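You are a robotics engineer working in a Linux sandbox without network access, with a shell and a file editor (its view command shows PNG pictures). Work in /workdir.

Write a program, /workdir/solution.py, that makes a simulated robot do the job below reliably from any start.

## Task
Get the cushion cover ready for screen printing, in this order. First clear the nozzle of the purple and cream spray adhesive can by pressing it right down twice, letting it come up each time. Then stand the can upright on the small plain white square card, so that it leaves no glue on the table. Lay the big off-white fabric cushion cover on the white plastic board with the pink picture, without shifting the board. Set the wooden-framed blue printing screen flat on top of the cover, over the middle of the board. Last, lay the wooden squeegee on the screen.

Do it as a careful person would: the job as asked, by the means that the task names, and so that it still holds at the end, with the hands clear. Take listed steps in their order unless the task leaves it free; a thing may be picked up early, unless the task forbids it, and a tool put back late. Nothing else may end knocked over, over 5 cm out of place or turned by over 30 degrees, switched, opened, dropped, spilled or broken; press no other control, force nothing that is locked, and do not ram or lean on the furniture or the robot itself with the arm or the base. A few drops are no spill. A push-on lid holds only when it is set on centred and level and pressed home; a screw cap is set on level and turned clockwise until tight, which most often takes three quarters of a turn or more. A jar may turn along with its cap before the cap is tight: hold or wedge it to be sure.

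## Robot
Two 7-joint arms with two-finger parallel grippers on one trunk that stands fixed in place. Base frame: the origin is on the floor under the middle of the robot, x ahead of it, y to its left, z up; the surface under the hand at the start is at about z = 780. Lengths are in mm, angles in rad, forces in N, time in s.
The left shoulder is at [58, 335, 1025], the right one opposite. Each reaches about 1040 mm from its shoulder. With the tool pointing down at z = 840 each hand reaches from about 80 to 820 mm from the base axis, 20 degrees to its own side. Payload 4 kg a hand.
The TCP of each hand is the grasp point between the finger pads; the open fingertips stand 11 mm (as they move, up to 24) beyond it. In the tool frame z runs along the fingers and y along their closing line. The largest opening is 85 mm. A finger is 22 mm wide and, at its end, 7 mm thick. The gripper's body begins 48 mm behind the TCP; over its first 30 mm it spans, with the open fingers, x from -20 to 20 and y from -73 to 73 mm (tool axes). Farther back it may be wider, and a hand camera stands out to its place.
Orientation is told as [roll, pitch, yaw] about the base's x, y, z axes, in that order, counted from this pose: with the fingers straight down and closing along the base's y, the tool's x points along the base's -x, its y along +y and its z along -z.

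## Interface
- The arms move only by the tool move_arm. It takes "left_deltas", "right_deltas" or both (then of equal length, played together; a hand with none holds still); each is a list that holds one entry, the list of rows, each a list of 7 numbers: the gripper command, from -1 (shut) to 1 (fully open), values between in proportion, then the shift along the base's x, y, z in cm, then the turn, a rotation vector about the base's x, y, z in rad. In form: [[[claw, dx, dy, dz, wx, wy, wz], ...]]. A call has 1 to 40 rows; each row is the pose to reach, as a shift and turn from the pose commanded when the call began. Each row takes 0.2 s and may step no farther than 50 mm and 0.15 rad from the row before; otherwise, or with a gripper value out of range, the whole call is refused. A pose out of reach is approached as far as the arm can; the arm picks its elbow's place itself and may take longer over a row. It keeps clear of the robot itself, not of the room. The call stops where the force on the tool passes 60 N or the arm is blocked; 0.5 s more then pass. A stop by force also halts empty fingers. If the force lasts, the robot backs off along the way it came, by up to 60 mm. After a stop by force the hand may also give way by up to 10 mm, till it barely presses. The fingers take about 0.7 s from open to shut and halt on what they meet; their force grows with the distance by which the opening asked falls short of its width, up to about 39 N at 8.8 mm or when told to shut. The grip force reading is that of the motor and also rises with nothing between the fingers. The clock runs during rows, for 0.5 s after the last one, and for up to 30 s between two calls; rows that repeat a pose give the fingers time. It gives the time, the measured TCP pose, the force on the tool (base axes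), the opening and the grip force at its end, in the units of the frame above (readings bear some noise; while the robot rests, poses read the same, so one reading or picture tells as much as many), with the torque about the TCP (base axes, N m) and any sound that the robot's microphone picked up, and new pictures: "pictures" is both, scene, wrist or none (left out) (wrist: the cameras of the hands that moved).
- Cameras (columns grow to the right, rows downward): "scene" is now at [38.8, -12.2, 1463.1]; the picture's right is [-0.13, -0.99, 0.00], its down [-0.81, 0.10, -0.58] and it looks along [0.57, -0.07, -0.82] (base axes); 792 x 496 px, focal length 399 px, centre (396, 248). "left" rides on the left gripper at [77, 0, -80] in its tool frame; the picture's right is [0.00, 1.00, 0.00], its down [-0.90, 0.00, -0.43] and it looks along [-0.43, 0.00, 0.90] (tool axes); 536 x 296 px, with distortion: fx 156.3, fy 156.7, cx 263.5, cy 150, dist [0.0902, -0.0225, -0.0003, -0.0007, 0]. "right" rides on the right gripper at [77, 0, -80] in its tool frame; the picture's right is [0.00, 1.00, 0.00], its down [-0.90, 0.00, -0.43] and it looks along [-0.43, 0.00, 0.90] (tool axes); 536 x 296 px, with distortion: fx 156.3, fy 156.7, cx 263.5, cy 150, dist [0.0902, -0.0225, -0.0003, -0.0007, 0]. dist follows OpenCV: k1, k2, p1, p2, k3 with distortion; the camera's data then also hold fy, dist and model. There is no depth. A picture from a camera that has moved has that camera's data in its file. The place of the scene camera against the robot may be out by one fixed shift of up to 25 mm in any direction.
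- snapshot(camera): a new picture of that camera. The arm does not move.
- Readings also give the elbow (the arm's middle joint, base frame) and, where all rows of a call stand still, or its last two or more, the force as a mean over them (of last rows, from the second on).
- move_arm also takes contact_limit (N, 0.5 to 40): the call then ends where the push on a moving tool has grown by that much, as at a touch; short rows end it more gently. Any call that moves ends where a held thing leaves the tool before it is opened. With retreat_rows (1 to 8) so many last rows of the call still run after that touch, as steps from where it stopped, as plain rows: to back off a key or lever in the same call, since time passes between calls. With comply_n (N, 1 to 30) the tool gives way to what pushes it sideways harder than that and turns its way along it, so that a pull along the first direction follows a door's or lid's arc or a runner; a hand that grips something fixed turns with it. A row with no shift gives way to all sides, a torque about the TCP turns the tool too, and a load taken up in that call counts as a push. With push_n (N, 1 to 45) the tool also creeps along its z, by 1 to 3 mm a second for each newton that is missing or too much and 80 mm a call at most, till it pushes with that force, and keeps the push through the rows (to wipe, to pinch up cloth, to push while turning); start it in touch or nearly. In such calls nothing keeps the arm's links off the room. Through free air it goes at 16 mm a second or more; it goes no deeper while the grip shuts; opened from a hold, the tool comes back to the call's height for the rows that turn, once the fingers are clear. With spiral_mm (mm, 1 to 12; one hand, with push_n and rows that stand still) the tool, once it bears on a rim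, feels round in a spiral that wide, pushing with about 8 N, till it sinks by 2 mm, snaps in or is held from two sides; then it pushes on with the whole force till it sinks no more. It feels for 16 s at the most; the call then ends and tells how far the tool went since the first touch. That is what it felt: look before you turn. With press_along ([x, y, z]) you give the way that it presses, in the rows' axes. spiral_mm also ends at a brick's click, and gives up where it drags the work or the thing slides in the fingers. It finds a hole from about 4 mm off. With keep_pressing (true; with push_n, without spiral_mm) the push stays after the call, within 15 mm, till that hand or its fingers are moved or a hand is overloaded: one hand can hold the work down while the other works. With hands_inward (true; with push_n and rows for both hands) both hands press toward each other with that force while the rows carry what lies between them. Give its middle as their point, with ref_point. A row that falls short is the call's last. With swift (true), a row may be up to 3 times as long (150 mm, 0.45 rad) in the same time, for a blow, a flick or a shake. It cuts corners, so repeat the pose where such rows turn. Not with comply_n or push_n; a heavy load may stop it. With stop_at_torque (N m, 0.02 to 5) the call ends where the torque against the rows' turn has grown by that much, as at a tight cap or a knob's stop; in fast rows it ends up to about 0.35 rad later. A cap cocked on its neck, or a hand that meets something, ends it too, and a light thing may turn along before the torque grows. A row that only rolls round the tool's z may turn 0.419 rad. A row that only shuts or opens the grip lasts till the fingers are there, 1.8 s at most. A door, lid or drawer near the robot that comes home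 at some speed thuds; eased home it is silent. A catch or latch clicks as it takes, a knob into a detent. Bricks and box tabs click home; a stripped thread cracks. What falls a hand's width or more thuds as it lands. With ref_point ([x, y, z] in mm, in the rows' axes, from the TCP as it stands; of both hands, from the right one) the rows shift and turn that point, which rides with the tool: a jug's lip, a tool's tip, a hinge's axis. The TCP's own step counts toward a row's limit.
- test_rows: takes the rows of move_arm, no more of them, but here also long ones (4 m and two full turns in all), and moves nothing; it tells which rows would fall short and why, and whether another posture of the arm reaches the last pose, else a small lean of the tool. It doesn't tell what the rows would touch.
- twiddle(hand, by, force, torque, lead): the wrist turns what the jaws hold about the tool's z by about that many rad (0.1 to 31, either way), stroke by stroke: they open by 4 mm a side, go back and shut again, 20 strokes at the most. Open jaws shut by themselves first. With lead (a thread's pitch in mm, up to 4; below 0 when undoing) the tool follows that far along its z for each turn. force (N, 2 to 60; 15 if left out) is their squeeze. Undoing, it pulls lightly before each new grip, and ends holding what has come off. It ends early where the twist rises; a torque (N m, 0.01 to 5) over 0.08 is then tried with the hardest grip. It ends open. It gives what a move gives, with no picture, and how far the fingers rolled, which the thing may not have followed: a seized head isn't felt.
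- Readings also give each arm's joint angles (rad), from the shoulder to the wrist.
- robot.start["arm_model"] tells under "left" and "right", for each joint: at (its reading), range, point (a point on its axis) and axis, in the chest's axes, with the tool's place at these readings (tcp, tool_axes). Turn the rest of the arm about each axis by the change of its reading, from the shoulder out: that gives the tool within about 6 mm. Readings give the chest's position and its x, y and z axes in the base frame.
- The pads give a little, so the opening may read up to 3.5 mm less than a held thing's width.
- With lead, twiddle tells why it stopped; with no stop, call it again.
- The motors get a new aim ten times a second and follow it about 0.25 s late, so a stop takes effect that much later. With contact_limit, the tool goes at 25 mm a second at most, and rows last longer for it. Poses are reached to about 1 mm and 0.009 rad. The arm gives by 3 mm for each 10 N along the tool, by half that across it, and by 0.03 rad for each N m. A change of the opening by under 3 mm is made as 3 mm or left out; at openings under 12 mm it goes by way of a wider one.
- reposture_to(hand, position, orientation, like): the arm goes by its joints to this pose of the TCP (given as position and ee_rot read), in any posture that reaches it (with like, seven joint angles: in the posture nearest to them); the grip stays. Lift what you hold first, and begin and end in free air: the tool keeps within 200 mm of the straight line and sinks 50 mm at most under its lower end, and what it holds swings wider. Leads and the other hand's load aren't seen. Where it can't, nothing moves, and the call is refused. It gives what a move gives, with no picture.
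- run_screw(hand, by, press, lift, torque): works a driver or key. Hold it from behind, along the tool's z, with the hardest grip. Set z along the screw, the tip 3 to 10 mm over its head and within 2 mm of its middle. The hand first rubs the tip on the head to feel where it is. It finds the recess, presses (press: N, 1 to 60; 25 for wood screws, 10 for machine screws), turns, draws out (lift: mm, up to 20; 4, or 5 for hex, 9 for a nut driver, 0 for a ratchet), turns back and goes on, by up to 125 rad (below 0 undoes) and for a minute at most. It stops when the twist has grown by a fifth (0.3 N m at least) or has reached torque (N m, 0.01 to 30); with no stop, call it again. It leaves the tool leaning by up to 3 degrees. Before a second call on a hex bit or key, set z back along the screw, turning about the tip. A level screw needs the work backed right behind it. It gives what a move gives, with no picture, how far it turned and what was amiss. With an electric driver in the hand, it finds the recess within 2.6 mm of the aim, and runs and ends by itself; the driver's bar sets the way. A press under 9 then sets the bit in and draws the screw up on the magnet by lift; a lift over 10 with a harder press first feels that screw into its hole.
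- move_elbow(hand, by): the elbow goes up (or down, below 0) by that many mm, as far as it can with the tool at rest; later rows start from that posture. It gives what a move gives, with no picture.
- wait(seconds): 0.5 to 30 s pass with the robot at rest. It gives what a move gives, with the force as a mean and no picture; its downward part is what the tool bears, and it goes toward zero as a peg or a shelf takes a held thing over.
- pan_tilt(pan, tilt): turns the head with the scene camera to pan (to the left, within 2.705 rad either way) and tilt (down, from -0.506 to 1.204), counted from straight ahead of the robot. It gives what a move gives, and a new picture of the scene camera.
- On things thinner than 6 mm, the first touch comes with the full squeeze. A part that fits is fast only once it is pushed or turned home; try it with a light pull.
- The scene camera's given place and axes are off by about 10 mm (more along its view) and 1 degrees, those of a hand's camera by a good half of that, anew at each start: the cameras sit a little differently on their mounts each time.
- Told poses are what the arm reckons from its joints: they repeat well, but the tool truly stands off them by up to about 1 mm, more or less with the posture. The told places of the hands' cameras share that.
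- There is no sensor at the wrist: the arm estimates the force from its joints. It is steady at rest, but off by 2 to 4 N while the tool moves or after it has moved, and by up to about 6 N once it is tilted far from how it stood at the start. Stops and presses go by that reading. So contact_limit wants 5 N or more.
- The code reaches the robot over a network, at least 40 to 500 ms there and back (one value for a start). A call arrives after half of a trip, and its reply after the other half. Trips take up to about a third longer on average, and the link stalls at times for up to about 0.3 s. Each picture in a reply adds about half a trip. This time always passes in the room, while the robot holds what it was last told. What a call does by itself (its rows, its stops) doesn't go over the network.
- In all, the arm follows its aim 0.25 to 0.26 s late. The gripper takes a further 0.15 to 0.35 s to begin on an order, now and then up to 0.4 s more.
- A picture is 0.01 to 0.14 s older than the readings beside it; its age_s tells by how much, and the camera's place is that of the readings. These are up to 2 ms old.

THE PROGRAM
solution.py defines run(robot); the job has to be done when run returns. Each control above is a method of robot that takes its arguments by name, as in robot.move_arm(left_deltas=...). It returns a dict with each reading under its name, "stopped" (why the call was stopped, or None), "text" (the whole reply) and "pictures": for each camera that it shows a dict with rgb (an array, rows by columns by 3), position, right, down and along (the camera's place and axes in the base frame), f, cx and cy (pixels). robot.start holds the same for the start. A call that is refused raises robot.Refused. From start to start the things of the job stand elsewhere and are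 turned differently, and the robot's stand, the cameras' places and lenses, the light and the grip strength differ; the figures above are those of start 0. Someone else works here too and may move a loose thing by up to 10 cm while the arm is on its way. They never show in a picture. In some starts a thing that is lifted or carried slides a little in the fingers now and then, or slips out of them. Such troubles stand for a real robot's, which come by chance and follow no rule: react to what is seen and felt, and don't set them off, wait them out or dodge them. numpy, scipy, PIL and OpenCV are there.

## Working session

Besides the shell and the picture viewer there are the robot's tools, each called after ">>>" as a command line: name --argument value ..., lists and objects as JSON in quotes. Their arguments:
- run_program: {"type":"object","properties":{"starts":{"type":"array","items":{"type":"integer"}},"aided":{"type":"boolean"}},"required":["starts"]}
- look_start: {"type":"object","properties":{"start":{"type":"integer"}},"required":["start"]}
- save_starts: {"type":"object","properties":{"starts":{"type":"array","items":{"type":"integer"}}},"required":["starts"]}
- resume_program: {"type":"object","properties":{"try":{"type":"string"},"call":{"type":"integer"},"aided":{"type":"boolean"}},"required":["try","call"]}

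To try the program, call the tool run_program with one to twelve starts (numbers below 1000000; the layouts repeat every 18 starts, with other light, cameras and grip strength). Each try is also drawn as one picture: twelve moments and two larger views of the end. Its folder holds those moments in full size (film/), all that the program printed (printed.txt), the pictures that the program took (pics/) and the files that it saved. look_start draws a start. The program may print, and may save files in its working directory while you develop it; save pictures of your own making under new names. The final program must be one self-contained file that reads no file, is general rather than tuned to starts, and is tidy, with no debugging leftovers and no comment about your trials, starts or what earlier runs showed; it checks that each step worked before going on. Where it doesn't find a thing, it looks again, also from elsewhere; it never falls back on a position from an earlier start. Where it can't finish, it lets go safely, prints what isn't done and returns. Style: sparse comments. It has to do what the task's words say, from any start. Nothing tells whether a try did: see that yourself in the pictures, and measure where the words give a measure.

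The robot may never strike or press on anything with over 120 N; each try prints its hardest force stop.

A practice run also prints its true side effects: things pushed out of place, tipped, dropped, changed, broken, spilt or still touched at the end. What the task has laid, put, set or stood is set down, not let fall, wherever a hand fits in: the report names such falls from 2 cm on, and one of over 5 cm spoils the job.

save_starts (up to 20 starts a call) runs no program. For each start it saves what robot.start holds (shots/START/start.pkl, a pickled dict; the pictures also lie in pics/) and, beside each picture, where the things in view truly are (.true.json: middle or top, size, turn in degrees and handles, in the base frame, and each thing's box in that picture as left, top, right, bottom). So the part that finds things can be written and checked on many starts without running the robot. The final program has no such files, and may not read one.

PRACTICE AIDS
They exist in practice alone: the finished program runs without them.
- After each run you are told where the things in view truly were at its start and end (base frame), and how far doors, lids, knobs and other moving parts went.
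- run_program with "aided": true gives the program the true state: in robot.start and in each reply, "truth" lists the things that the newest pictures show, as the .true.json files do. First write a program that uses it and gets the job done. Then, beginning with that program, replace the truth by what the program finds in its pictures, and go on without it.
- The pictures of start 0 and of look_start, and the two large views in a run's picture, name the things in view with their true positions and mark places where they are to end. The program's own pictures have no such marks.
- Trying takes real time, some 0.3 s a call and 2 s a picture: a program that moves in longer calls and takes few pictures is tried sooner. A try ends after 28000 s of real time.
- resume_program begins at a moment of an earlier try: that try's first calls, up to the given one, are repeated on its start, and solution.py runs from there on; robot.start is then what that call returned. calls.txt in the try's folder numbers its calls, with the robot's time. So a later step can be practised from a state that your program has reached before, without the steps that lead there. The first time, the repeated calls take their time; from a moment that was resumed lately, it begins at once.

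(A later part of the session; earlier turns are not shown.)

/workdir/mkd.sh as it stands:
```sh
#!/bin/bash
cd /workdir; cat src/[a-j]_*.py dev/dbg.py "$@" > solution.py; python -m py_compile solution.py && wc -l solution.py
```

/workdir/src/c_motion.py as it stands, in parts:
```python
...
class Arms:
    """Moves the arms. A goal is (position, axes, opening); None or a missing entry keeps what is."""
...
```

```bash
cd /workdir && cat src/f_eyes.py src/g_can.py
```

```text
class Eyes:
    """Keeps track of where the things are."""

    WHOLE_TABLE = ((680, 0), (480, 850))
    LOOKOUTS = (((520, 330, 1100), -1.3, 0.2), ((700, 230, 1200), 0.0, 0.45), ((480, 560, 1150), 0.9, 0.3))

    def __init__(self, arms):
        self.arms = arms
        self.lenses = {name: Lens(name) for name in ("scene", *HANDS)}
        self.things, self.views = {}, []
        self.plane = grid((650, 0), (600, 1150), 5, TABLE)
        self.bare, self.ready = None, False

    def __getitem__(self, name):
        return self.things[name]

    def __setitem__(self, name, thing):
        self.things[name] = thing
        if name == "can":
            self.arms.obstacles = can_balls(thing.centre)

    def view(self, camera):
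        return View(self.lenses[camera], self.arms.robot.snapshot(camera=camera)["pictures"][camera], self.arms.whole())

    def look(self):
        self.views = [self.view(camera) for camera in self.lenses]

    def newest(self, camera):
        return [view for view in self.views if view.lens.name == camera][-1]

    def look_from(self, lookout):
        (x, y, z), twist, lean = lookout
        for hand in sorted(HANDS, key=lambda hand: -abs(self.arms.pose(hand)[0][1])):
            self.arms.travel(hand, np.array([x, y * SIDE[hand], z], float), tool(twist * SIDE[hand], lean))
        views = [self.view(hand) for hand in HANDS]
        self.arms.rest()
        return views

    def survey(self):
        pictures = self.arms.robot.start["pictures"]
        views = [View(self.lenses[hand], pictures[hand], self.arms.whole()) for hand in HANDS if hand in pictures]
        self.arms.now = self.arms.robot.pan_tilt(pan=0.0, tilt=0.9)
        for lookout in self.LOOKOUTS:
            views += self.look_from(lookout)
            self.look()
            if calibrate(views + self.views) > 250:
                break
        else:
            raise Stuck("the cameras do not agree on the table")
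        views += self.views
        for view in views:
            view.mask()
        balance(views)
        self.bare = bare_table(views, self.plane)
        for name in ("can", "board", "cover", "card", "screen", "squeegee"):
            self.find(name)
        for name in SIZE:
            self.bare[inside(self.plane, self[name], SIZE[name], 25)] = 1.0
        self.ready = True

    def seat(self, name, thing):
        """How far above the table a thing lies at this place, and its tilt."""
        under = {"screen": ("board", "cover"), "squeegee": ("board", "cover", "screen")}.get(name, ())
        lift, tilt = perch(thing, self["screen"]) if name == "squeegee" else (0.0, LEVEL)
        return lift + sum(2.0 for other in under if inside(thing.centre, self[other], SIZE[other])), tilt

    def match(self, name, centre, half):
        if name == "can":
            return search_can(self.views, centre, half)
        others = {"card": {"board": -0.5, "cover": -0.5}, "screen": {"squeegee": 0.0},
                  "cover": {} if "cover" in self.things else {"board": -0.5}}.get(name, {})
        known = [(self[other], SIZE[other], value) for other, value in others.items() if other in self.things]
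        lifts = {"screen": (3,), "squeegee": (3, 3 + BAR_HEIGHT)}.get(name, (0,))
        return max((search(self.views, name, centre, half, known, lift) for lift in lifts), key=lambda found: found[0])

    def spot(self, name):
        """Seeks a thing in the newest pictures, first near where it was; None if they do not show it."""
        old = self.things.get(name)
        for view in self.views:
            view.mask(can_balls(self["can"].centre) if name != "can" and "can" in self.things else ())
        score, thing = self.match(name, old.centre, 150) if old else (0.0, None)
        if score < LEAST_MATCH[name] + 0.2 or norm(thing.centre - old.centre) > 130:
            score, thing = self.match(name, *self.WHOLE_TABLE)
        if score < LEAST_MATCH[name]:
            return None
        if name == "can":
            thing = sharpen_can(self.views, thing)
        else:
            yaw = (old or thing).yaw
            thing = Thing(thing.centre, yaw + wrap(thing.yaw - yaw, SYMMETRY[name]))
            for _ in range(2 if name == "squeegee" else 1):
                thing = sharpen(self.views, name, thing, self.seat(name, thing)[0])
        self[name] = thing
        return thing

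    def find(self, name):
        """Like spot, but looks again with the arms away, and then from elsewhere."""
        if self.spot(name):
            return self[name]
        self.arms.rest()
        self.look()
        for lookout in self.LOOKOUTS + (None,):
            if self.spot(name):
                return self[name]
            if lookout:
                self.views = self.look_from(lookout) + [self.view(camera) for camera in self.lenses]
        raise Stuck(f"the {name} is not to be seen")

    def review(self, *names):
        """Finds things anew with the hands away."""
        self.arms.rest()
        self.look()
        for name in names:
            self.find(name)

    def still(self, name, within=12.0):
        """Looks whether a thing still lies where it was."""
        old = self[name]
        self.look()
        new = self.spot(name)
        if new is None:
            self.find(name)
            return False
        return norm(new.centre - old.centre) < within and abs(new.yaw - old.yaw) < 0.08

    def clutter(self, thing, size):
        """The share of a rectangle that is not known to be bare table."""
        points = grid(thing.centre, np.divide(size, 2), 15, TABLE, thing.yaw)
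        cells = np.rint((points - self.plane[0, 0])[..., :2] / 5).astype(int)
        if (cells < 0).any() or (cells >= self.bare.shape).any():
            return 1.0
        return 1 - float(self.bare[cells[..., 0], cells[..., 1]].mean())


# ---------------------------------------------------------------- the can

CAN_GRIP, CAN_CARRY = TABLE + 140, 28.0
STANDOFF = 110.0
FULL_PRESS = 17.0  # N; the nozzle clicks well before its stop


def beside(centre, facing, z, back=0.0, lean=1.35):
    """A pose from the side: the TCP `back` short of a vertical axis."""
    return at(centre, z) - back * way(facing), tool(facing, lean)


def facings(hand, centre):
    """Ways to come at a point, each with a cost."""
    return [(heading(centre - SHOULDER[hand]) + turn, 0.6 * abs(turn)) for turn in np.arange(-6, 7) * 0.3]


def aloft(centre, facing):
    """The pose to come to first: too high to meet the can, wherever it stands by then."""
    return beside(centre, facing, NOZZLE_TOP + 60, STANDOFF, 1.47)


def press_poses(centre, facing):
    return [aloft(centre, facing)] + [beside(centre, facing, NOZZLE_TOP + z, 6, np.pi / 2) for z in (60, 28)]


def plan_press(can):
    plans = [(cost + effort(hand, press_poses(can, facing), 0, resting(OTHER[hand]), 900)[0], hand, facing)
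             for hand in HANDS for facing, cost in facings(hand, can)]
    if min(plans)[0] == np.inf:
        raise Stuck("the nozzle is out of reach")
    return min(plans)[1:]


def press_nozzle(arms, hand, ready):
    """Presses the nozzle to its stop and lets it come up; False if the fingers missed it."""
    idle = arms.push(hand)
    for depth in (15, 20):
        arms.move({hand: (at(ready[0], NOZZLE_TOP - depth), ready[1])}, step=5, hold=2, contact_limit=35)
        met = abs(arms.pose(hand)[0][2] - NOZZLE_TOP - 8) < 6
        if not met or arms.push(hand) - idle > FULL_PRESS:
            break
    arms.must({hand: ready}, hold=2)
    return met


def clear_nozzle(arms, eyes):
    for _ in range(6):
        if arms.clicks >= 2:
            return
        hand, facing = plan_press(eyes["can"].centre)
        arms.rest(OTHER[hand])
        arms.travel(hand, *aloft(eyes["can"].centre, facing))
        if not eyes.still("can"):
            continue
        can = eyes["can"].centre
        back, above, ready = press_poses(can, facing)
        arms.must({hand: [(*back, 0.0), above, ready]}, hold=4)
        eyes.look()
        if not eyes.spot("can") or norm(eyes["can"].centre - can) < 12:
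            for _ in range(2 - arms.clicks):
                if not press_nozzle(arms, hand, ready):
                    break
        arms.must({hand: [above, (*back, OPEN)]}, hold=3)
    raise Stuck("the nozzle did not click twice")


def stand_places(eyes):
    """Places on the card with costs: central, but out of the cover's way."""
    card, sweep = eyes["card"], cover_sweep(eyes)
    offsets = [np.zeros(3)] + [r * way(k * np.pi / 6) for r in (15, 28, 42) for k in range(12)]
    return [(offset, (norm(offset) / 30) ** 2 + max(0.0, 110 - distance_to(sweep, card.centre + offset)) / 12)
            for offset in offsets]


def carry_poses(can, facing, place, end_facing):
    on_way = [beside(can + s * (place - can), facing + s * (end_facing - facing), CAN_GRIP + CAN_CARRY)
              for s in (0.25, 0.5, 0.75)]
    return [aloft(can, facing), beside(can, facing, CAN_GRIP + 20, STANDOFF), beside(can, facing, CAN_GRIP), *on_way,
            beside(place, end_facing, CAN_GRIP), beside(place, end_facing, CAN_GRIP + 30, STANDOFF)]


def plan_stand(arms, eyes):
    can, card, places, plans = eyes["can"].centre, eyes["card"].centre, stand_places(eyes), []
    for hand in HANDS:
        other, away = resting(OTHER[hand]), 0.3 * (norm(arms.pose(hand)[0] - at(can, CAN_GRIP)) > 230)

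        def rate(facing, offset, end_facing, part=slice(None)):
            return effort(hand, carry_poses(can, facing, card + offset, end_facing)[part], 65, other, 925)[0]

        offset, cost = min(places, key=lambda p: p[1] + max(0.0, norm(at(card + p[0] - SHOULDER[hand])) - 925) / 10)
        starts = sorted((c + rate(f, offset, f, slice(3)), f, c) for f, c in facings(hand, can))[:3]
        ends = sorted((c + rate(f, offset, f, slice(-2, None)), f, c) for f, c in facings(hand, card + offset))[:4]
        plans += [(away + cost + c0 + c1 + rate(f0, offset, f1), hand, f0, tuple(offset), f1)
                  for _, f0, c0 in starts for _, f1, c1 in ends]
    if min(plans)[0] == np.inf:
        raise Stuck("no hand reaches both the can and the card")
    return min(plans)[1:]


def can_on_card(eyes, slack=0.0):
    return bool(inside(eyes["can"].centre, eyes["card"], SIZE["card"], slack - CAN_RADIUS - 18))


def carry_can(arms, eyes, hand, offset, end_facing):
    """Lifts the gripped can and takes it over the card by stages; ends early if it slides in the fingers."""
    def skin(drop):
        p, R = arms.pose(hand)
        return can_skin(p, heading(R[:, 2]), p[2] - grip_height - drop)

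    grip_height = arms.pose(hand)[0][2] - TABLE
    gripped, gripped_skin = eyes.view(hand), skin(0)
    here, facing = at(arms.aim[hand][0]), heading(arms.aim[hand][1][:, 2])
    for _ in range(20):
        moved = arms.move({hand: beside(here, facing, CAN_GRIP + CAN_CARRY)}, step=15, turn=0.08, hold=1)
        eyes.look()
        match, drop = max((likeness(gripped, gripped_skin, eyes.newest(hand), skin(d)), d) for d in range(0, 50, 2))
        foot = arms.pose(hand)[0][2] - grip_height - drop
        if not moved or match < 0.45 or foot < TABLE + 10 or abs(arms.width(hand) - 2 * CAN_RADIUS) > 5:
            return
        eyes["can"] = Thing(here, 0.0)
        eyes.spot("card")
        left = eyes["card"].centre + offset - here
        if norm(left) < 6:
            return
        free = distance_to(outline(*eyes["card"], SIZE["card"]), here) - CAN_RADIUS - 10
        share = min(1.0, max(free, 40.0) / norm(left))
        here, facing = here + share * left, facing + share * wrap(end_facing - facing)


def stand_can(arms, eyes):
    for _ in range(8):
        hand, facing, offset, end_facing = plan_stand(arms, eyes)
        arms.rest(OTHER[hand])
        arms.travel(hand, *aloft(eyes["can"].centre, facing))
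        if not eyes.still("can"):
            continue
        arms.must({hand: beside(eyes["can"].centre, facing, CAN_GRIP + 20, STANDOFF)})
        if not eyes.still("can"):
            continue
        if arms.move({hand: beside(eyes["can"].centre, facing, CAN_GRIP)}, step=25, hold=1):
            arms.grip(0.0, hand)
            if abs(arms.width(hand) - 2 * CAN_RADIUS) < 5:
                carry_can(arms, eyes, hand, np.array(offset), end_facing)
                arms.lower({hand: CAN_GRIP - 3})
        p, R = arms.pose(hand)
        arms.grip(OPEN, hand)
        arms.must({hand: beside(p, heading(R[:, 2]), CAN_GRIP + 30, STANDOFF)}, step=25)
        eyes["can"] = Thing(at(p), 0.0)
        eyes.review("can", "card")
        if can_on_card(eyes):
            return
    raise Stuck("the can does not stand on the card")
```

```bash
cd /workdir && cat src/i_cover.py; cat dev/dbg.py dev/sum.py dev/last.py
```

```text
# ---------------------------------------------------------------- the cover

# A pinch has one finger on the cloth at `point`, the other `jaw` farther `out`, beyond the edge.
Pinch = namedtuple("Pinch", "hand point out jaw twist lean")
DRAG_HEIGHT, PINCH_DEPTH, CLOTH = 45.0, 45.0, 0.6


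def leading_edge(eyes):
    """The outward normal of the cover's edge that faces the board, and the cover's depth and width from there."""
    cover = eyes["cover"]
    k = max(range(4), key=lambda k: way(cover.yaw + k * np.pi / 2) @ (eyes["board"].centre - cover.centre))
    return way(cover.yaw + k * np.pi / 2), SIZE["cover"][k % 2], SIZE["cover"][1 - k % 2]


def cover_shift(eyes, slack=8.0):
    """The shift that lays the cover over the board but clear of the robot, sparing `slack` of sideways travel."""
    side, shift = cross(UP, leading_edge(eyes)[0]), eyes["board"].centre - eyes["cover"].centre
    shift = shift - np.clip(shift @ side, -slack, slack) * side
    nearest = (outline(*eyes["cover"], SIZE["cover"]) + shift)[:, 0].min()
    return shift + [np.clip(FRONT - nearest, 0, 45 - slack), 0, 0]


def cover_sweep(eyes):
    corners = outline(*eyes["cover"], SIZE["cover"])
    return np.vstack([corners, corners + cover_shift(eyes)])


def cover_on_board(eyes):
    return norm(eyes["cover"].centre - eyes["board"].centre) < 55


def board_moved(eyes):
    """Whether the newest pictures show the board, not yet under the cover, in another place."""
    old = eyes["board"]
    if apart(outline(*old, SIZE["board"]), outline(*eyes["cover"], SIZE["cover"])) < -30 or not eyes.spot("board"):
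        return False
    return norm(eyes["board"].centre - old.centre) > 12


def room_beyond(eyes, edge, out):
    """How far beyond the cloth's edge the outer finger comes down, and a cost for meeting the board."""
    def cost(beyond):
        start, end = (edge + d * out + np.outer((-11, 11), cross(UP, out)) for d in (beyond + 4, -PINCH_DEPTH))
        if inside(end, eyes["board"], SIZE["board"], 5).any():
            return 6.3 if inside(start, eyes["board"], SIZE["board"], -3).all() else 14
        return inside(start, eyes["board"], SIZE["board"], 5).any() * (5 + beyond / 20)

    return min(((beyond, extra + cost(beyond)) for beyond, extra in ((24, 0), (14, 0.3), (6, 1))), key=lambda r: r[1])


def pinch_places(eyes, end):
    """Places at and near one end of the leading edge: point, outward direction, opening and cost."""
    cover, (lead, depth, width) = eyes["cover"], leading_edge(eyes)
    side = end * cross(UP, lead)
    for inset in (0, 70, 110, 150, 190):
        offset = depth / 2 * lead + (width / 2 - inset) * side
        local = sharpen(eyes.views, "cover", cover, near=cover.centre + offset)
        turn = rz(local.yaw - cover.yaw)
        edge = local.centre + turn @ offset
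        for slant, cost in ((0, 0), (1, 0.3), (-1, 0.3)) if inset else ((1, 0),):
            out = turn @ unit(lead + slant * side)
            beyond, extra = room_beyond(eyes, edge, out)
            yield edge - PINCH_DEPTH * out, out, PINCH_DEPTH + beyond, cost + extra + inset / 35


def tip_pose(point, R, height, jaw=0.0):
    """The pose with the fingertips' lowest corner that high over a point."""
    tip = at(point, TABLE + height + 11 * abs(R[2, 0]) + (jaw / 2 + 7) * abs(R[2, 1]))
    return tip - tip_length(jaw) * R[:, 2], R


def pinch_pose(pinch, jaw, height):
    return tip_pose(pinch.point + jaw / 2 * pinch.out, tool(pinch.twist, pinch.lean), height, jaw)


def drag_pose(pinch, swing, course, s, height=DRAG_HEIGHT):
    """A fraction s along the course, the hand swinging over from its lean at the pinch."""
    first = pinch.lean * cross(way(pinch.twist), UP)
    return tip_pose(pinch.point + course(s), rotation(first + s * (swing - first)) @ tool(pinch.twist), height)


def courses(eyes, share):
    """Ways for a share of the cover's shift, with costs; sideways comes early, so the cloth trails straight."""
    lead, corners = leading_edge(eyes)[0], outline(*eyes["cover"], SIZE["cover"])
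    slacks, ramps = ((8, 0), (22, 1), (36, 3.5)), ((0.55, 0), (0.25, 1), (1.0, 1.5))
    for (slack, cost), (within, extra) in itertools.product(slacks, ramps):
        def course(s, shift=share * cover_shift(eyes, slack), within=within):
            ahead = (shift @ lead) * lead
            return s * ahead + min(1.0, s / within) * (shift - ahead)

        room = min(distance_to(corners + course(s), eyes["can"].centre) for s in np.linspace(0, 1, 21)) - CAN_RADIUS
        yield course, cost + extra + max(0.0, 15 - room) / 2


def pinches(arms, hand, places):
    """The better ways for a hand to pinch at these places, with costs."""
    def rate(pinch):
        return effort(hand, [pinch_pose(pinch, pinch.jaw, z) for z in (HOVER, 2)], pinch.jaw, arms.obstacles)[0]

    found = []
    for point, out, jaw, cost in places:
        options = [Pinch(hand, point, out, jaw, heading(out) + flip, lean)
                   for flip in (-np.pi / 2, np.pi / 2) for lean in np.arange(-6, 7) * 0.18]
        rated = [(cost + 1.5 * abs(pinch.lean), rate(pinch), pinch) for pinch in options]
        found += sorted((r for r in rated if r[1] < np.inf), key=lambda r: r[0] + r[1])[:3]
    return sorted(found, key=lambda r: r[0] + r[1])[:12]


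def drags(arms, options, course):
    """For each pinch, the better swings of the hand: cost, (pinch, swing) and the arm's spheres on the way."""
    swings = [np.zeros(3)] + [lean * way(k * np.pi / 6) for lean in np.arange(1, 8) * 0.17 for k in range(12)]
    found = []
    for cost, _, pinch in options:
        ends = [1.5 * norm(swing) + effort(pinch.hand, [drag_pose(pinch, swing, course, 1, 8)], 30, arms.obstacles)[0]
                for swing in swings]
        for k in np.argsort(ends, kind="stable")[:14]:
            if ends[k] < np.inf:
                poses = [pinch_pose(pinch, pinch.jaw, HOVER), pinch_pose(pinch, pinch.jaw, 2)]
                poses += [drag_pose(pinch, swings[k], course, s) for s in np.linspace(0, 1, 7)[1:]]
                poses += [drag_pose(pinch, swings[k], course, 1, z) for z in (8, 80)]
                worst, bodies = effort(pinch.hand, poses, 30, arms.obstacles)
                if worst < np.inf and turns_smoothly(pinch.hand, poses):
                    found.append((cost + 1.5 * norm(swings[k]) + worst, (pinch, swings[k]), bodies))
    return found


def plan_drag(arms, eyes):
    """A pinch and a swing for each hand, and the course: the whole way if the hands reach, else a part."""
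    places = {end: list(pinch_places(eyes, end)) for end in (1, -1)}
    options = {(hand, end): pinches(arms, hand, places[end]) for hand in HANDS for end in places}
    best = (np.inf, None, None)
    ways = [(course, cost + extra) for share, extra in ((1, 0), (0.65, 25), (0.35, 50))
            for course, cost in courses(eyes, share)]
    for course, cost in sorted(ways, key=lambda c: c[1]):
        for end in places:
            mine = [options[hand, end * SIDE[hand]] for hand in HANDS]
            if not all(mine) or cost + sum(o[0][0] + o[0][1] for o in mine) >= best[0]:
                continue
            extra, pair = best_pair(*(drags(arms, o, course) for o in mine), best[0] - cost)
            if pair:
                best = (cost + extra, dict(zip(HANDS, pair)), course)
    if best[1] is None:
        raise Stuck("the hands cannot draw the cover to the board")
    return best[1:]


def pinch_up(arms, plan):
    """Shuts both hands on the cloth, each with its inner finger staying where it is; True if both hold it."""
    todo = {hand: pinch for hand, (pinch, _) in plan.items()}
    for push, fold in ((6.5, 1.5), (7, 1.0), (9, CLOTH)):
        arms.must({hand: (*pinch_pose(p, p.jaw, 30), p.jaw) for hand, p in todo.items()}, step=30, hold=1)
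        arms.must({hand: pinch_pose(p, p.jaw, 5) for hand, p in todo.items()}, step=15, hold=1)
        shares = [1] * 3 + list(np.linspace(1, 0, 7)[1:]) + [0] * 2
        arms.play({hand: [(*pinch_pose(p, s * p.jaw, 3.5), s * p.jaw) for s in shares] for hand, p in todo.items()},
                  push_n=push, press_along=[0, 0, -1])
        todo = {hand: p for hand, p in todo.items() if arms.width(hand) < fold}
        if not todo:
            return True
        arms.move({hand: pinch_pose(p, 0, 9) for hand, p in todo.items()}, step=15)
        arms.must({hand: [(None, None, 30.0)] * 3 + [pinch_pose(p, 30, 30)] for hand, p in todo.items()}, step=15)
    return False


def draw_cover(arms, plan, course):
    """Draws the pinched cover along its course; tells what share of it was made."""
    steps = np.linspace(0, 1, int(norm(course(1)) / 24) + 2)
    for part in [steps[:1]] + np.array_split(steps[1:], len(steps) // 6 + 1):
        poses = {hand: [drag_pose(*plan[hand], course, s) for s in part] for hand in plan}
        if not arms.move(poses, step=15 if part[0] == 0 else 45) or min(map(arms.width, plan)) < CLOTH:
            break
    return min(steps, key=lambda s: norm(drag_pose(*plan["left"], course, s)[0] - arms.pose("left")[0]))


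def drop_cover(arms, plan):
    """Lowers the held edge, lets go and brushes the corners flat."""
    tips = {hand: arms.pose(hand)[0] + tip_length(0) * arms.pose(hand)[1][:, 2] for hand in plan}
    axes = {hand: arms.pose(hand)[1] for hand in plan}
    arms.move({hand: tip_pose(tips[hand], axes[hand], 9, 20) for hand in plan}, step=13, hold=1)
    brush = {hand: tips[hand] + 35 * plan[hand][0].out * (axes[hand][2, 2] < -0.92) for hand in plan}
    arms.move({hand: [(None, None, 30.0)] * 3 + [tip_pose(brush[hand], axes[hand], z, 20) for z in (14, 80)]
               for hand in plan}, step=25)


def lay_cover(arms, eyes):
    doubted = None
    for _ in range(10):
        eyes.review("cover", "screen", "squeegee")
        if board_moved(eyes) or make_room(arms, eyes):
            continue
        cover, (plan, course) = eyes["cover"], plan_drag(arms, eyes)
        far_first = sorted((pinch for pinch, _ in plan.values()), key=lambda pinch: -pinch.point[0])
        hover = {pinch.hand: pinch_pose(pinch, pinch.jaw, HOVER) for pinch in far_first}
        for hand in arms.in_turn(hover):
            arms.travel(hand, *hover[hand])
        # The arms hide much of the cover: a doubt that the free view did not bear out is not raised again.
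        confirmed = doubted and norm(doubted.centre - cover.centre) < 6
        if not confirmed and (not eyes.still("cover", 10) or board_moved(eyes)):
            doubted = cover
            continue
        made = draw_cover(arms, plan, course) if pinch_up(arms, plan) else 0.0
        drop_cover(arms, plan)
        arms.move({hand: [drag_pose(*plan[hand], course, s * made, 90) for s in (1, 0.75, 0.5, 0.25)] for hand in plan})
        eyes["cover"] = Thing(cover.centre + course(made), cover.yaw)
        eyes.review("cover")
        if cover_on_board(eyes):
            return
    raise Stuck("the cover does not lie on the board")


# ---- development trace
import functools, time, pickle
np.set_printoptions(precision=0, suppress=True, linewidth=200)
_A = []
_log = open('trace.txt', 'w')
def _say(*x):
    print('%.0f' % _A[0].now['time_s'] if _A else '', *x, file=_log, flush=True)
def _f(x):
    if isinstance(x, Thing): return '(%.0f,%.0f,%.0f)' % (x.centre[0], x.centre[1], np.degrees(x.yaw))
    if isinstance(x, np.ndarray): return str(x) if x.size <= 3 else '.'
    if isinstance(x, (float, np.floating)): return '%.2f' % x
    if isinstance(x, dict): return '{' + ' '.join(k[0] + ':' + _f(v) for k, v in x.items()) + '}'
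    if isinstance(x, (tuple, list)): return '(' + ' '.join(map(_f, x)) + ')' if len(x) < 8 else '[%d]' % len(x)
    if isinstance(x, (str, int, bool, np.bool_, type(None))): return str(x)
    return ''
def _wrap(owner, name, args=True):
    fn = owner[name] if isinstance(owner, dict) else getattr(owner, name)
    @functools.wraps(fn)
    def w(*a, **k):
        t = time.process_time()
        try: r = fn(*a, **k)
        except Exception as e:
            _say(name, 'RAISED', repr(e)[:150]); raise
        t = time.process_time() - t
        _say(name, ' '.join(filter(None, map(_f, a))) if args else '', '->', _f(r), '%.0fs' % t if t > 2 else '')
        return r
    owner.__setitem__(name, w) if isinstance(owner, dict) else setattr(owner, name, w)
for _n in ('calibrate', 'search', 'search_can', 'plan_press', 'plan_stand', 'plan_move', 'droop', 'plan_drag', 'pinch_up', 'draw_cover', 'can_drop'):
    if _n in globals(): _wrap(globals(), _n, False)
for _o, _n in ((Eyes, 'spot'), (Arms, 'lower'), (Arms, 'reachable')): _wrap(_o, _n, _n != 'reachable')
Arms.force = lambda s, h: np.array(s.now.get(h + "_mean force") or s.now[h + "_contact_force"], float)
Arms.heard = lambda s: str(s.now.get("heard", ""))
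_init, _play, _swing = Arms.__init__, Arms.play, Arms.swing
def _state(s, hands):
    return ' '.join('%s%s F%s w%.1f el%.0f' % (h[0], s.pose(h)[0], s.force(h), s.width(h), s.now[h + '_elbow'][2]) for h in hands)
def _i(s, r): _init(s, r); _A.append(s)
def _p(s, rows, **o):
    r = _play(s, rows, **o)
    _say('  play', len(next(iter(rows.values()))), _state(s, rows), 'err', *['%.0f' % norm(s.pose(h)[0] - v[-1][0]) for h, v in rows.items()], '' if r else 'STOP ' + str(s.now['stopped'] or 'short')[:70], s.heard(), 'g%.0f' % max(s.now[h + '_finger_force'] for h in rows))
    return r
def _s(s, h, q):
    q0, t0 = s.joints(h), s.robot.wait(seconds=0.5)['time_s'] if False else s.now['time_s']
    try: _swing(s, h, q)
    except Exception as e: _say('  swing RAISED', h, forward(h, q)[1], repr(e)[:150]); raise
    _say('  swing', _state(s, [h]), 'dq%.2f' % np.abs(s.joints(h) - q).max(), 'by%.2f' % np.abs(q0 - q).max(), 'in%.1f' % (s.now['time_s'] - t0), s.heard())
Arms.__init__, Arms.play, Arms.swing = _i, _p, _s
"""Summaries of traces: python dev/sum.py 011"""
import sys,glob,re
for run in sys.argv[1:]:
  for d in sorted(glob.glob(f'/workdir/runs/{run}_start*'), key=lambda d:int(d.split('start')[1])):
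    try: L=open(d+'/trace.txt').read().splitlines()
    except FileNotFoundError: continue
    s=int(d.split('start')[1])
    out=[]; droops=[]; plans={}
    grip=max([int(m.group(1)) for l in L for m in [re.search(r' g(\d+)$',l)] if m] or [0])
    for i,l in enumerate(L):
        t=l.split()[0] if l.split() else ''
        m=re.search(r'(plan_\w+)',l)
        if m: plans[m.group(1)[5:]]=plans.get(m.group(1)[5:],0)+1
        if 'droop' in l: droops.append(float(l.split()[-1]) if l.split()[-1][-1]!='s' else 0)
        if 'pinch_up' in l: out.append(t+' pinch '+' '.join(re.findall(r'w[\d.]+',L[i-1]))+' '+l.split()[-1])
        elif 'draw_cover' in l: out.append('drawn '+l.split('->')[1].strip()+' '+' '.join(re.findall(r'w[\d.]+',L[i-1])))
        elif 'STOP' in l and 'click' not in l and not (i+1<len(L) and 'lower' in L[i+1] and 'True' in L[i+1]): out.append(l[:60]+'..'+l[l.index('STOP'):][:80])
        elif ('False' in l or 'None' in l or 'RAISED' in l or 'thud' in l or 'NOTE' in l): out.append(l[:110])
    els=[int(x) for l in L for x in re.findall(r'el(\d+)',l)]
    print(f'== {s} (L{s%18}) T{L[-1].split()[0]} g{grip} droop{max(droops or [0]):.2f} el{min(els)}',' '.join(f'{k}{v}' for k,v in plans.items()),'|',open(d+'/printed.txt').read().strip()[:200])
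    print('   '+' ; '.join(out))
import sys,glob,cv2,numpy as np
run=sys.argv[1]; ims=[]
for s in sys.argv[2:]:
    im=cv2.imread(sorted(glob.glob(f'/workdir/runs/{run}_start{s}/pics/*scene.png'))[-1])[110:470,170:620]
    im=cv2.resize(im,None,fx=1.15,fy=1.15,interpolation=cv2.INTER_CUBIC)
    cv2.putText(im,s,(5,20),0,0.7,(0,255,255),2); ims.append(im)
while len(ims)%3: ims.append(0*ims[0])
cv2.imwrite('/tmp/m.png',np.vstack([np.hstack(ims[i:i+3]) for i in range(0,len(ims),3)]))
```

```bash
cd /workdir && cat > dev/weak.py <<'EOF'


# ---- development: two hands from the start
_init2 = Arms.__init__
def _i2(s, r):
    _init2(s, r); s.sags = 2
Arms.__init__ = _i2
EOF
./mkd.sh
```

```text
1709 solution.py
```

>>> run_program --starts '[417]'

```text
start 417: the program ran to its end; ended at 374 s after 248 calls; force stops 0; side effects: none; picture: runs/030_start417/film.png
truly, at the start (base frame, mm): spray nozzle middle [750.0, 95.0, 1009.0], slid to -0.0 (shut 0.0, open 3.0); spray adhesive can middle [750.0, 95.0, 888.0], turned -80.0 degrees; test card middle [993.0, -157.0, 781.0], turned -12.0 degrees; calico cushion cover middle [433.0, -514.0, 781.0], its own corners [[676.0, -753.0, 782.0], [677.0, -283.0, 781.0], [190.0, -283.0, 782.0], [189.0, -750.0, 782.0]], 100% lying open; plastic board middle [353.0, -7.0, 781.0], turned 149.0 degrees; printing screen middle [374.0, 494.0, 791.0], turned -171.0 degrees; squeegee middle [640.0, 194.0, 791.0], turned 90.0 degrees
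truly, at the end (base frame, mm): spray adhesive can middle [971.0, -170.0, 890.0], turned -108.0 degrees; test card middle [993.0, -157.0, 781.0], turned -12.0 degrees; calico cushion cover middle [362.0, 2.0, 782.0], its own corners [[603.0, -238.0, 782.0], [592.0, 231.0, 781.0], [151.0, 228.0, 755.0], [121.0, -227.0, 758.0]], 99% lying open; plastic board middle [353.0, -7.0, 781.0], turned 149.0 degrees; printing screen middle [351.0, -5.0, 795.0], turned 149.0 degrees; squeegee middle [352.0, -6.0, 796.0], turned 88.0 degrees
truly, parts that move: spray nozzle slides from 0 (shut) to 3 (open) mm: -0 at the start, -0 to 3 on the way, -0 at the end
```

```bash
cd /workdir && python dev/sum.py 030; awk '/plan_move/{f=1} f' runs/030_start417/trace.txt | cut -c1-190 | grep -v search | tail -90
```

```text
== 417 (L3) T374 g20 droop0.15 el1171 press1 stand2 move6 drag1 | 
   54   play 7 r[752.  94. 949.] F[ 1. -4.  1.] w64.1 el1276 er..STOP stopped in row 4 (right hand): the force on the tool changed by as muc  g19 ; 54 lower {r:917.00} -> False  ; 86 spot card -> None  ; 89 spot card -> None  ; 92 spot card -> None  ; 95 spot card -> None  ; 210 pinch w2.9 w4.3 True ; drawn 1.00 w2.9 w3.6 ; 262   play 8 l[521. 541. 812.] F[-1. -2. -2.] w28.1 el1339 e..STOP stopped in row 8 (left hand): the force on the tool changed by as much  g19 ; 263   play 2 l[521. 541. 812.] F[-1. -2.  1.] w28.1 el1339 e..STOP stopped in row 2 (left hand): the force on the tool changed by as much  g20 ; 263 lower {l:805.13} -> False 
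224   play 8 l[597. 222. 874.] F[ 0. -0. -1.] w29.5 el1338 r[133. 214. 889.] F[-2. -2. -1.] w29.5 el1376 err 10 1   g0
228   play 10 l[ 603. -177.  888.] F[ 1. -2. -0.] w29.5 el1306 r[ 198. -182.  897.] F[ 0.  1. -0.] w29.5 el1427 err 8 1   g0
231   swing l[ 668.  210. 1035.] F[ 0. -2. -2.] w29.5 el1406 dq0.03 by0.62 in3.2 
233   swing l[ 520.  450. 1150.] F[ 0. -0. -2.] w29.5 el1445 dq0.04 by0.59 in2.5 
235   play 3 l[ 520.  450. 1150.] F[ 0. -0. -2.] w84.8 el1445 err 1   g0
238   swing r[ 402. -219.  982.] F[ 0. -1.  1.] w29.5 el1440 dq0.03 by0.57 in3.1 
241   swing r[ 520. -451. 1150.] F[-0.  0. -1.] w29.5 el1445 dq0.21 by0.59 in2.3 
243   play 3 r[ 520. -450. 1150.] F[-0.  0. -1.] w85.1 el1445 err 0   g0
243 spot cover -> (361,-2,-0) 
243 plan_move  -> (((left (0 -135) 0 0 0.00)) (352,-7,59)) 
251   swing l[520. 542. 920.] F[ 1. -1. -1.] w84.8 el1379 dq0.02 by2.30 in8.4 
251 spot screen -> (388,520,99) 
251 reachable  -> True 
254   play 5 l[521. 540. 840.] F[-1. -0.  0.] w54.0 el1351 err 1   g0
256   play 7 l[521. 541. 805.] F[-1. -0. -0.] w54.0 el1336 err 1   g0
256 lower {l:805.13} -> True 
258   play 3 l[521. 541. 805.] F[-0. -0. -0.] w28.1 el1336 err 0   g19
259   play 6 l[521. 540. 844.] F[-0. -1. -6.] w29.2 el1352 err 1   g19
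259 droop  -> 0.15 
262   play 8 l[521. 541. 812.] F[-1. -2. -2.] w28.1 el1339 err 7 STOP stopped in row 8 (left hand): the force on the tool changed by as much  g19
263   play 2 l[521. 541. 812.] F[-1. -2.  1.] w28.1 el1339 err 7 STOP stopped in row 2 (left hand): the force on the tool changed by as much  g20
263 lower {l:805.13} -> False 
265   play 3 l[521. 541. 812.] F[-1. -2. -0.] w53.6 el1339 err 0   g0
266   play 5 l[520. 541. 928.] F[ 0. -2. -2.] w53.6 el1379 err 1   g0
266 spot screen -> (387,521,98) 
266 plan_move  -> (((left (0 -135) 0 0 0.00)) (352,-7,59)) 
268   play 1 l[521. 541. 920.] F[ 0. -1. -1.] w53.6 el1377 err 1   g0
268 spot screen -> (386,521,98) 
268 reachable  -> True 
271   play 5 l[520. 540. 840.] F[ 1. -0. -1.] w53.6 el1352 err 1   g0
273   play 7 l[520. 540. 805.] F[ 1. -1. -1.] w53.6 el1337 err 0   g0
273 lower {l:805.13} -> True 
275   play 3 l[520. 541. 805.] F[ 0. -1. -0.] w28.1 el1336 err 1   g20
277   play 6 l[520. 541. 843.] F[-0. -1. -6.] w29.5 el1354 err 0   g20
277 droop  -> 0.12 
280   play 8 l[520. 541. 808.] F[ 1. -2. -4.] w28.1 el1337 err 3 STOP stopped in row 8 (left hand): the force on the tool changed by as much  g20
280 lower {l:805.13} -> True 
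281   play 3 l[520. 541. 808.] F[ 1. -2. -1.] w53.6 el1338 err 0   g0
283   play 5 l[520. 540. 924.] F[ 1. -2. -3.] w53.6 el1379 err 1   g0
283 spot screen -> (386,522,98) 
283 plan_move  -> (((left (175 0) 4.71 0 0.00) (right (-175 0) 1.57 0 -0.40)) (352,-7,59)) 
293   swing l[ 520.  450. 1150.] F[ 0. -1. -2.] w53.6 el1445 dq0.08 by2.26 in10.0 
295   play 3 l[ 520.  450. 1150.] F[ 0. -1. -2.] w85.1 el1445 err 0   g0
297   swing l[361. 696. 920.] F[ 1. -1. -2.] w85.1 el1392 dq0.01 by0.54 in2.4 
300   swing r[ 647.  -75. 1061.] F[-0. -2.  0.] w85.1 el1374 dq0.04 by0.79 in2.9 
304   swing r[405. 348. 923.] F[-1. -1. -1.] w85.1 el1195 dq0.03 by0.81 in3.6 
304 spot screen -> (385,522,98) 
304 reachable  -> True 
306   play 5 l[361. 695. 841.] F[ 0. -1. -0.] w54.4 el1367 r[405. 348. 842.] F[-1.  0.  0.] w54.4 el1184 err 1 1   g0
309   play 8 l[360. 695. 805.] F[ 0. -1. -1.] w54.4 el1351 r[405. 348. 808.] F[ 1. -0. -0.] w54.4 el1171 err 1 0   g0
309 lower {l:805.13 r:807.55} -> True 
310   play 3 l[360. 697. 805.] F[-0.  1. -1.] w28.1 el1351 r[405. 348. 808.] F[ 1. -2. -0.] w28.1 el1171 err 2 1   g19
312   play 6 l[360. 696. 843.] F[-1.  2. -5.] w28.1 el1368 r[405. 347. 842.] F[ 0. -7. -2.] w28.1 el1186 err 1 3   g19
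314   play 7 l[380. 580. 843.] F[ 1.  5. -4.] w28.1 el1393 r[370. 228. 846.] F[-2. -5. -4.] w28.1 el1295 err 0 2   g19
316   play 7 l[400. 461. 843.] F[ 2.  5. -2.] w28.1 el1406 r[336. 114. 846.] F[-2. -7. -4.] w28.1 el1350 err 2 1   g19
318   play 6 l[414. 357. 843.] F[ 4.  8. -3.] w28.1 el1408 r[309.  21. 846.] F[-4. -9. -3.] w28.1 el1381 err 1 2   g19
320   play 6 l[440. 252. 843.] F[ 4. 10. -4.] w28.1 el1398 r[292. -68. 846.] F[ -4. -10.  -3.] w28.1 el1404 err 1 2   g19
322   play 6 l[443. 144. 843.] F[ 7. 10. -3.] w28.1 el1384 r[ 257. -155.  846.] F[-6. -9. -2.] w28.1 el1420 err 2 1   g19
324   play 7 l[443. 145. 812.] F[ 0. -1. -2.] w28.1 el1371 r[ 256. -154.  818.] F[-1.  1.  1.] w28.1 el1402 err 3 6 STOP stopped in row 7 (right hand): the force on the tool changed by as mu
324 lower {l:809.13 r:811.55} -> True 
326   play 3 l[444. 144. 814.] F[ 0. -1. -1.] w53.6 el1372 r[ 256. -154.  818.] F[0. 1. 0.] w53.6 el1402 err 2 0   g0
327   play 5 l[443. 144. 929.] F[ 1. -1. -2.] w53.6 el1411 r[ 256. -155.  933.] F[-0. -0. -1.] w53.6 el1444 err 0 1   g0
331   swing l[ 520.  450. 1150.] F[ 2. -1. -3.] w53.6 el1445 dq0.05 by0.99 in3.8 
333   play 3 l[ 520.  450. 1150.] F[ 2. -1. -3.] w85.1 el1445 err 0   g0
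339   swing r[ 521. -451. 1150.] F[-1. -0.  0.] w53.6 el1445 dq0.23 by2.04 in6.2 
341   play 3 r[ 521. -451. 1150.] F[-1. -0.  0.] w85.1 el1445 err 0   g0
341 spot screen -> (350,-5,-301) 
341 plan_move  -> (((left (0 10) 3.14 0 0.00)) (350,-5,-271)) 
346   swing l[726. 286. 921.] F[ 1. -1. -2.] w85.1 el1252 dq0.02 by1.05 in4.6 
346 spot squeegee -> (734,287,-270) 
346 reachable  -> True 
348   play 5 l[724. 287. 841.] F[ 0. -1. -1.] w85.1 el1237 err 1   g0
350   play 7 l[724. 287. 806.] F[-0. -1. -0.] w85.1 el1224 err 0   g0
350 lower {l:806.11} -> True 
352   play 3 l[725. 287. 808.] F[ 0. -1.  1.] w68.8 el1225 err 2   g20
354   play 6 l[724. 286. 843.] F[ 1. -1. -4.] w68.8 el1237 err 2   g20
356   play 8 l[617. 206. 845.] F[ 0. -1. -3.] w68.4 el1316 err 1   g19
358   play 7 l[524. 135. 844.] F[-1. -0. -4.] w68.4 el1354 err 1   g20
360   play 7 l[432.  64. 844.] F[ 1.  0. -4.] w68.4 el1375 err 1   g20
362   play 7 l[340.  -5. 844.] F[-1. -1. -3.] w68.4 el1383 err 0   g19
365   play 7 l[340.  -5. 815.] F[-1. -2. -2.] w68.4 el1370 err 3 STOP stopped in row 7 (left hand): the force on the tool changed by as much  g19
365 lower {l:812.11} -> True 
366   play 3 l[340.  -5. 815.] F[-1. -2. -2.] w84.8 el1370 err 0   g0
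368   play 5 l[340.  -5. 930.] F[ 1. -2. -2.] w84.8 el1409 err 0   g0
368 spot squeegee -> (350,-5,-272) 
374   swing l[ 520.  450. 1150.] F[-1. -2. -2.] w84.8 el1445 dq0.10 by1.36 in5.5 
374 spot can -> (971,-170,0) 
374 spot card -> (993,-157,78) 
374 spot squeegee -> (350,-5,-271) 
374 spot screen -> (350,-5,-301) 
```

View /workdir/runs/030_start417/film.png

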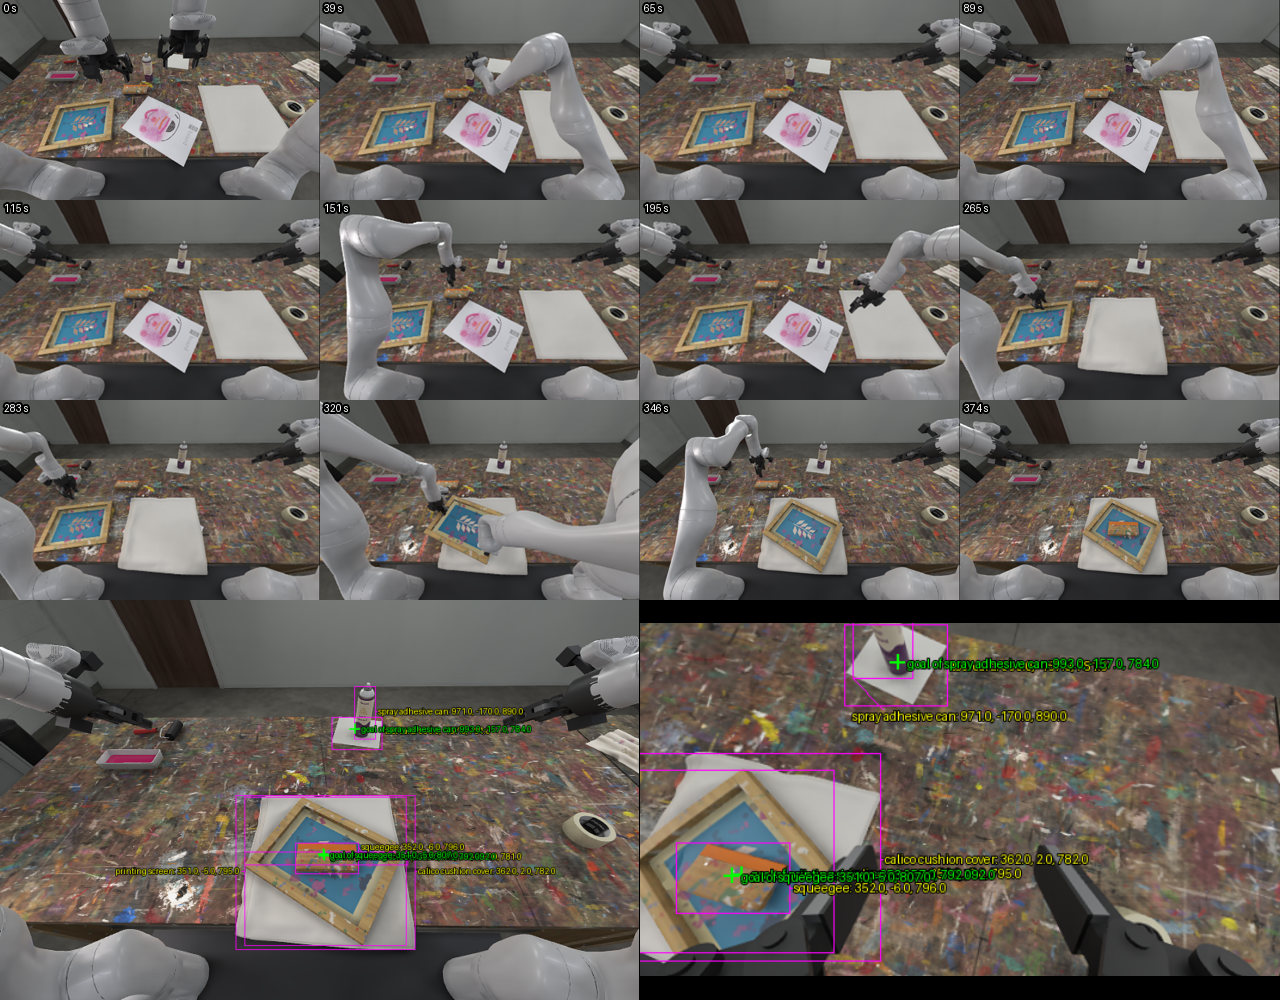

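```bash
cd /workdir && ./mkd.sh dev/weak.py
```

```text
1716 solution.py
```

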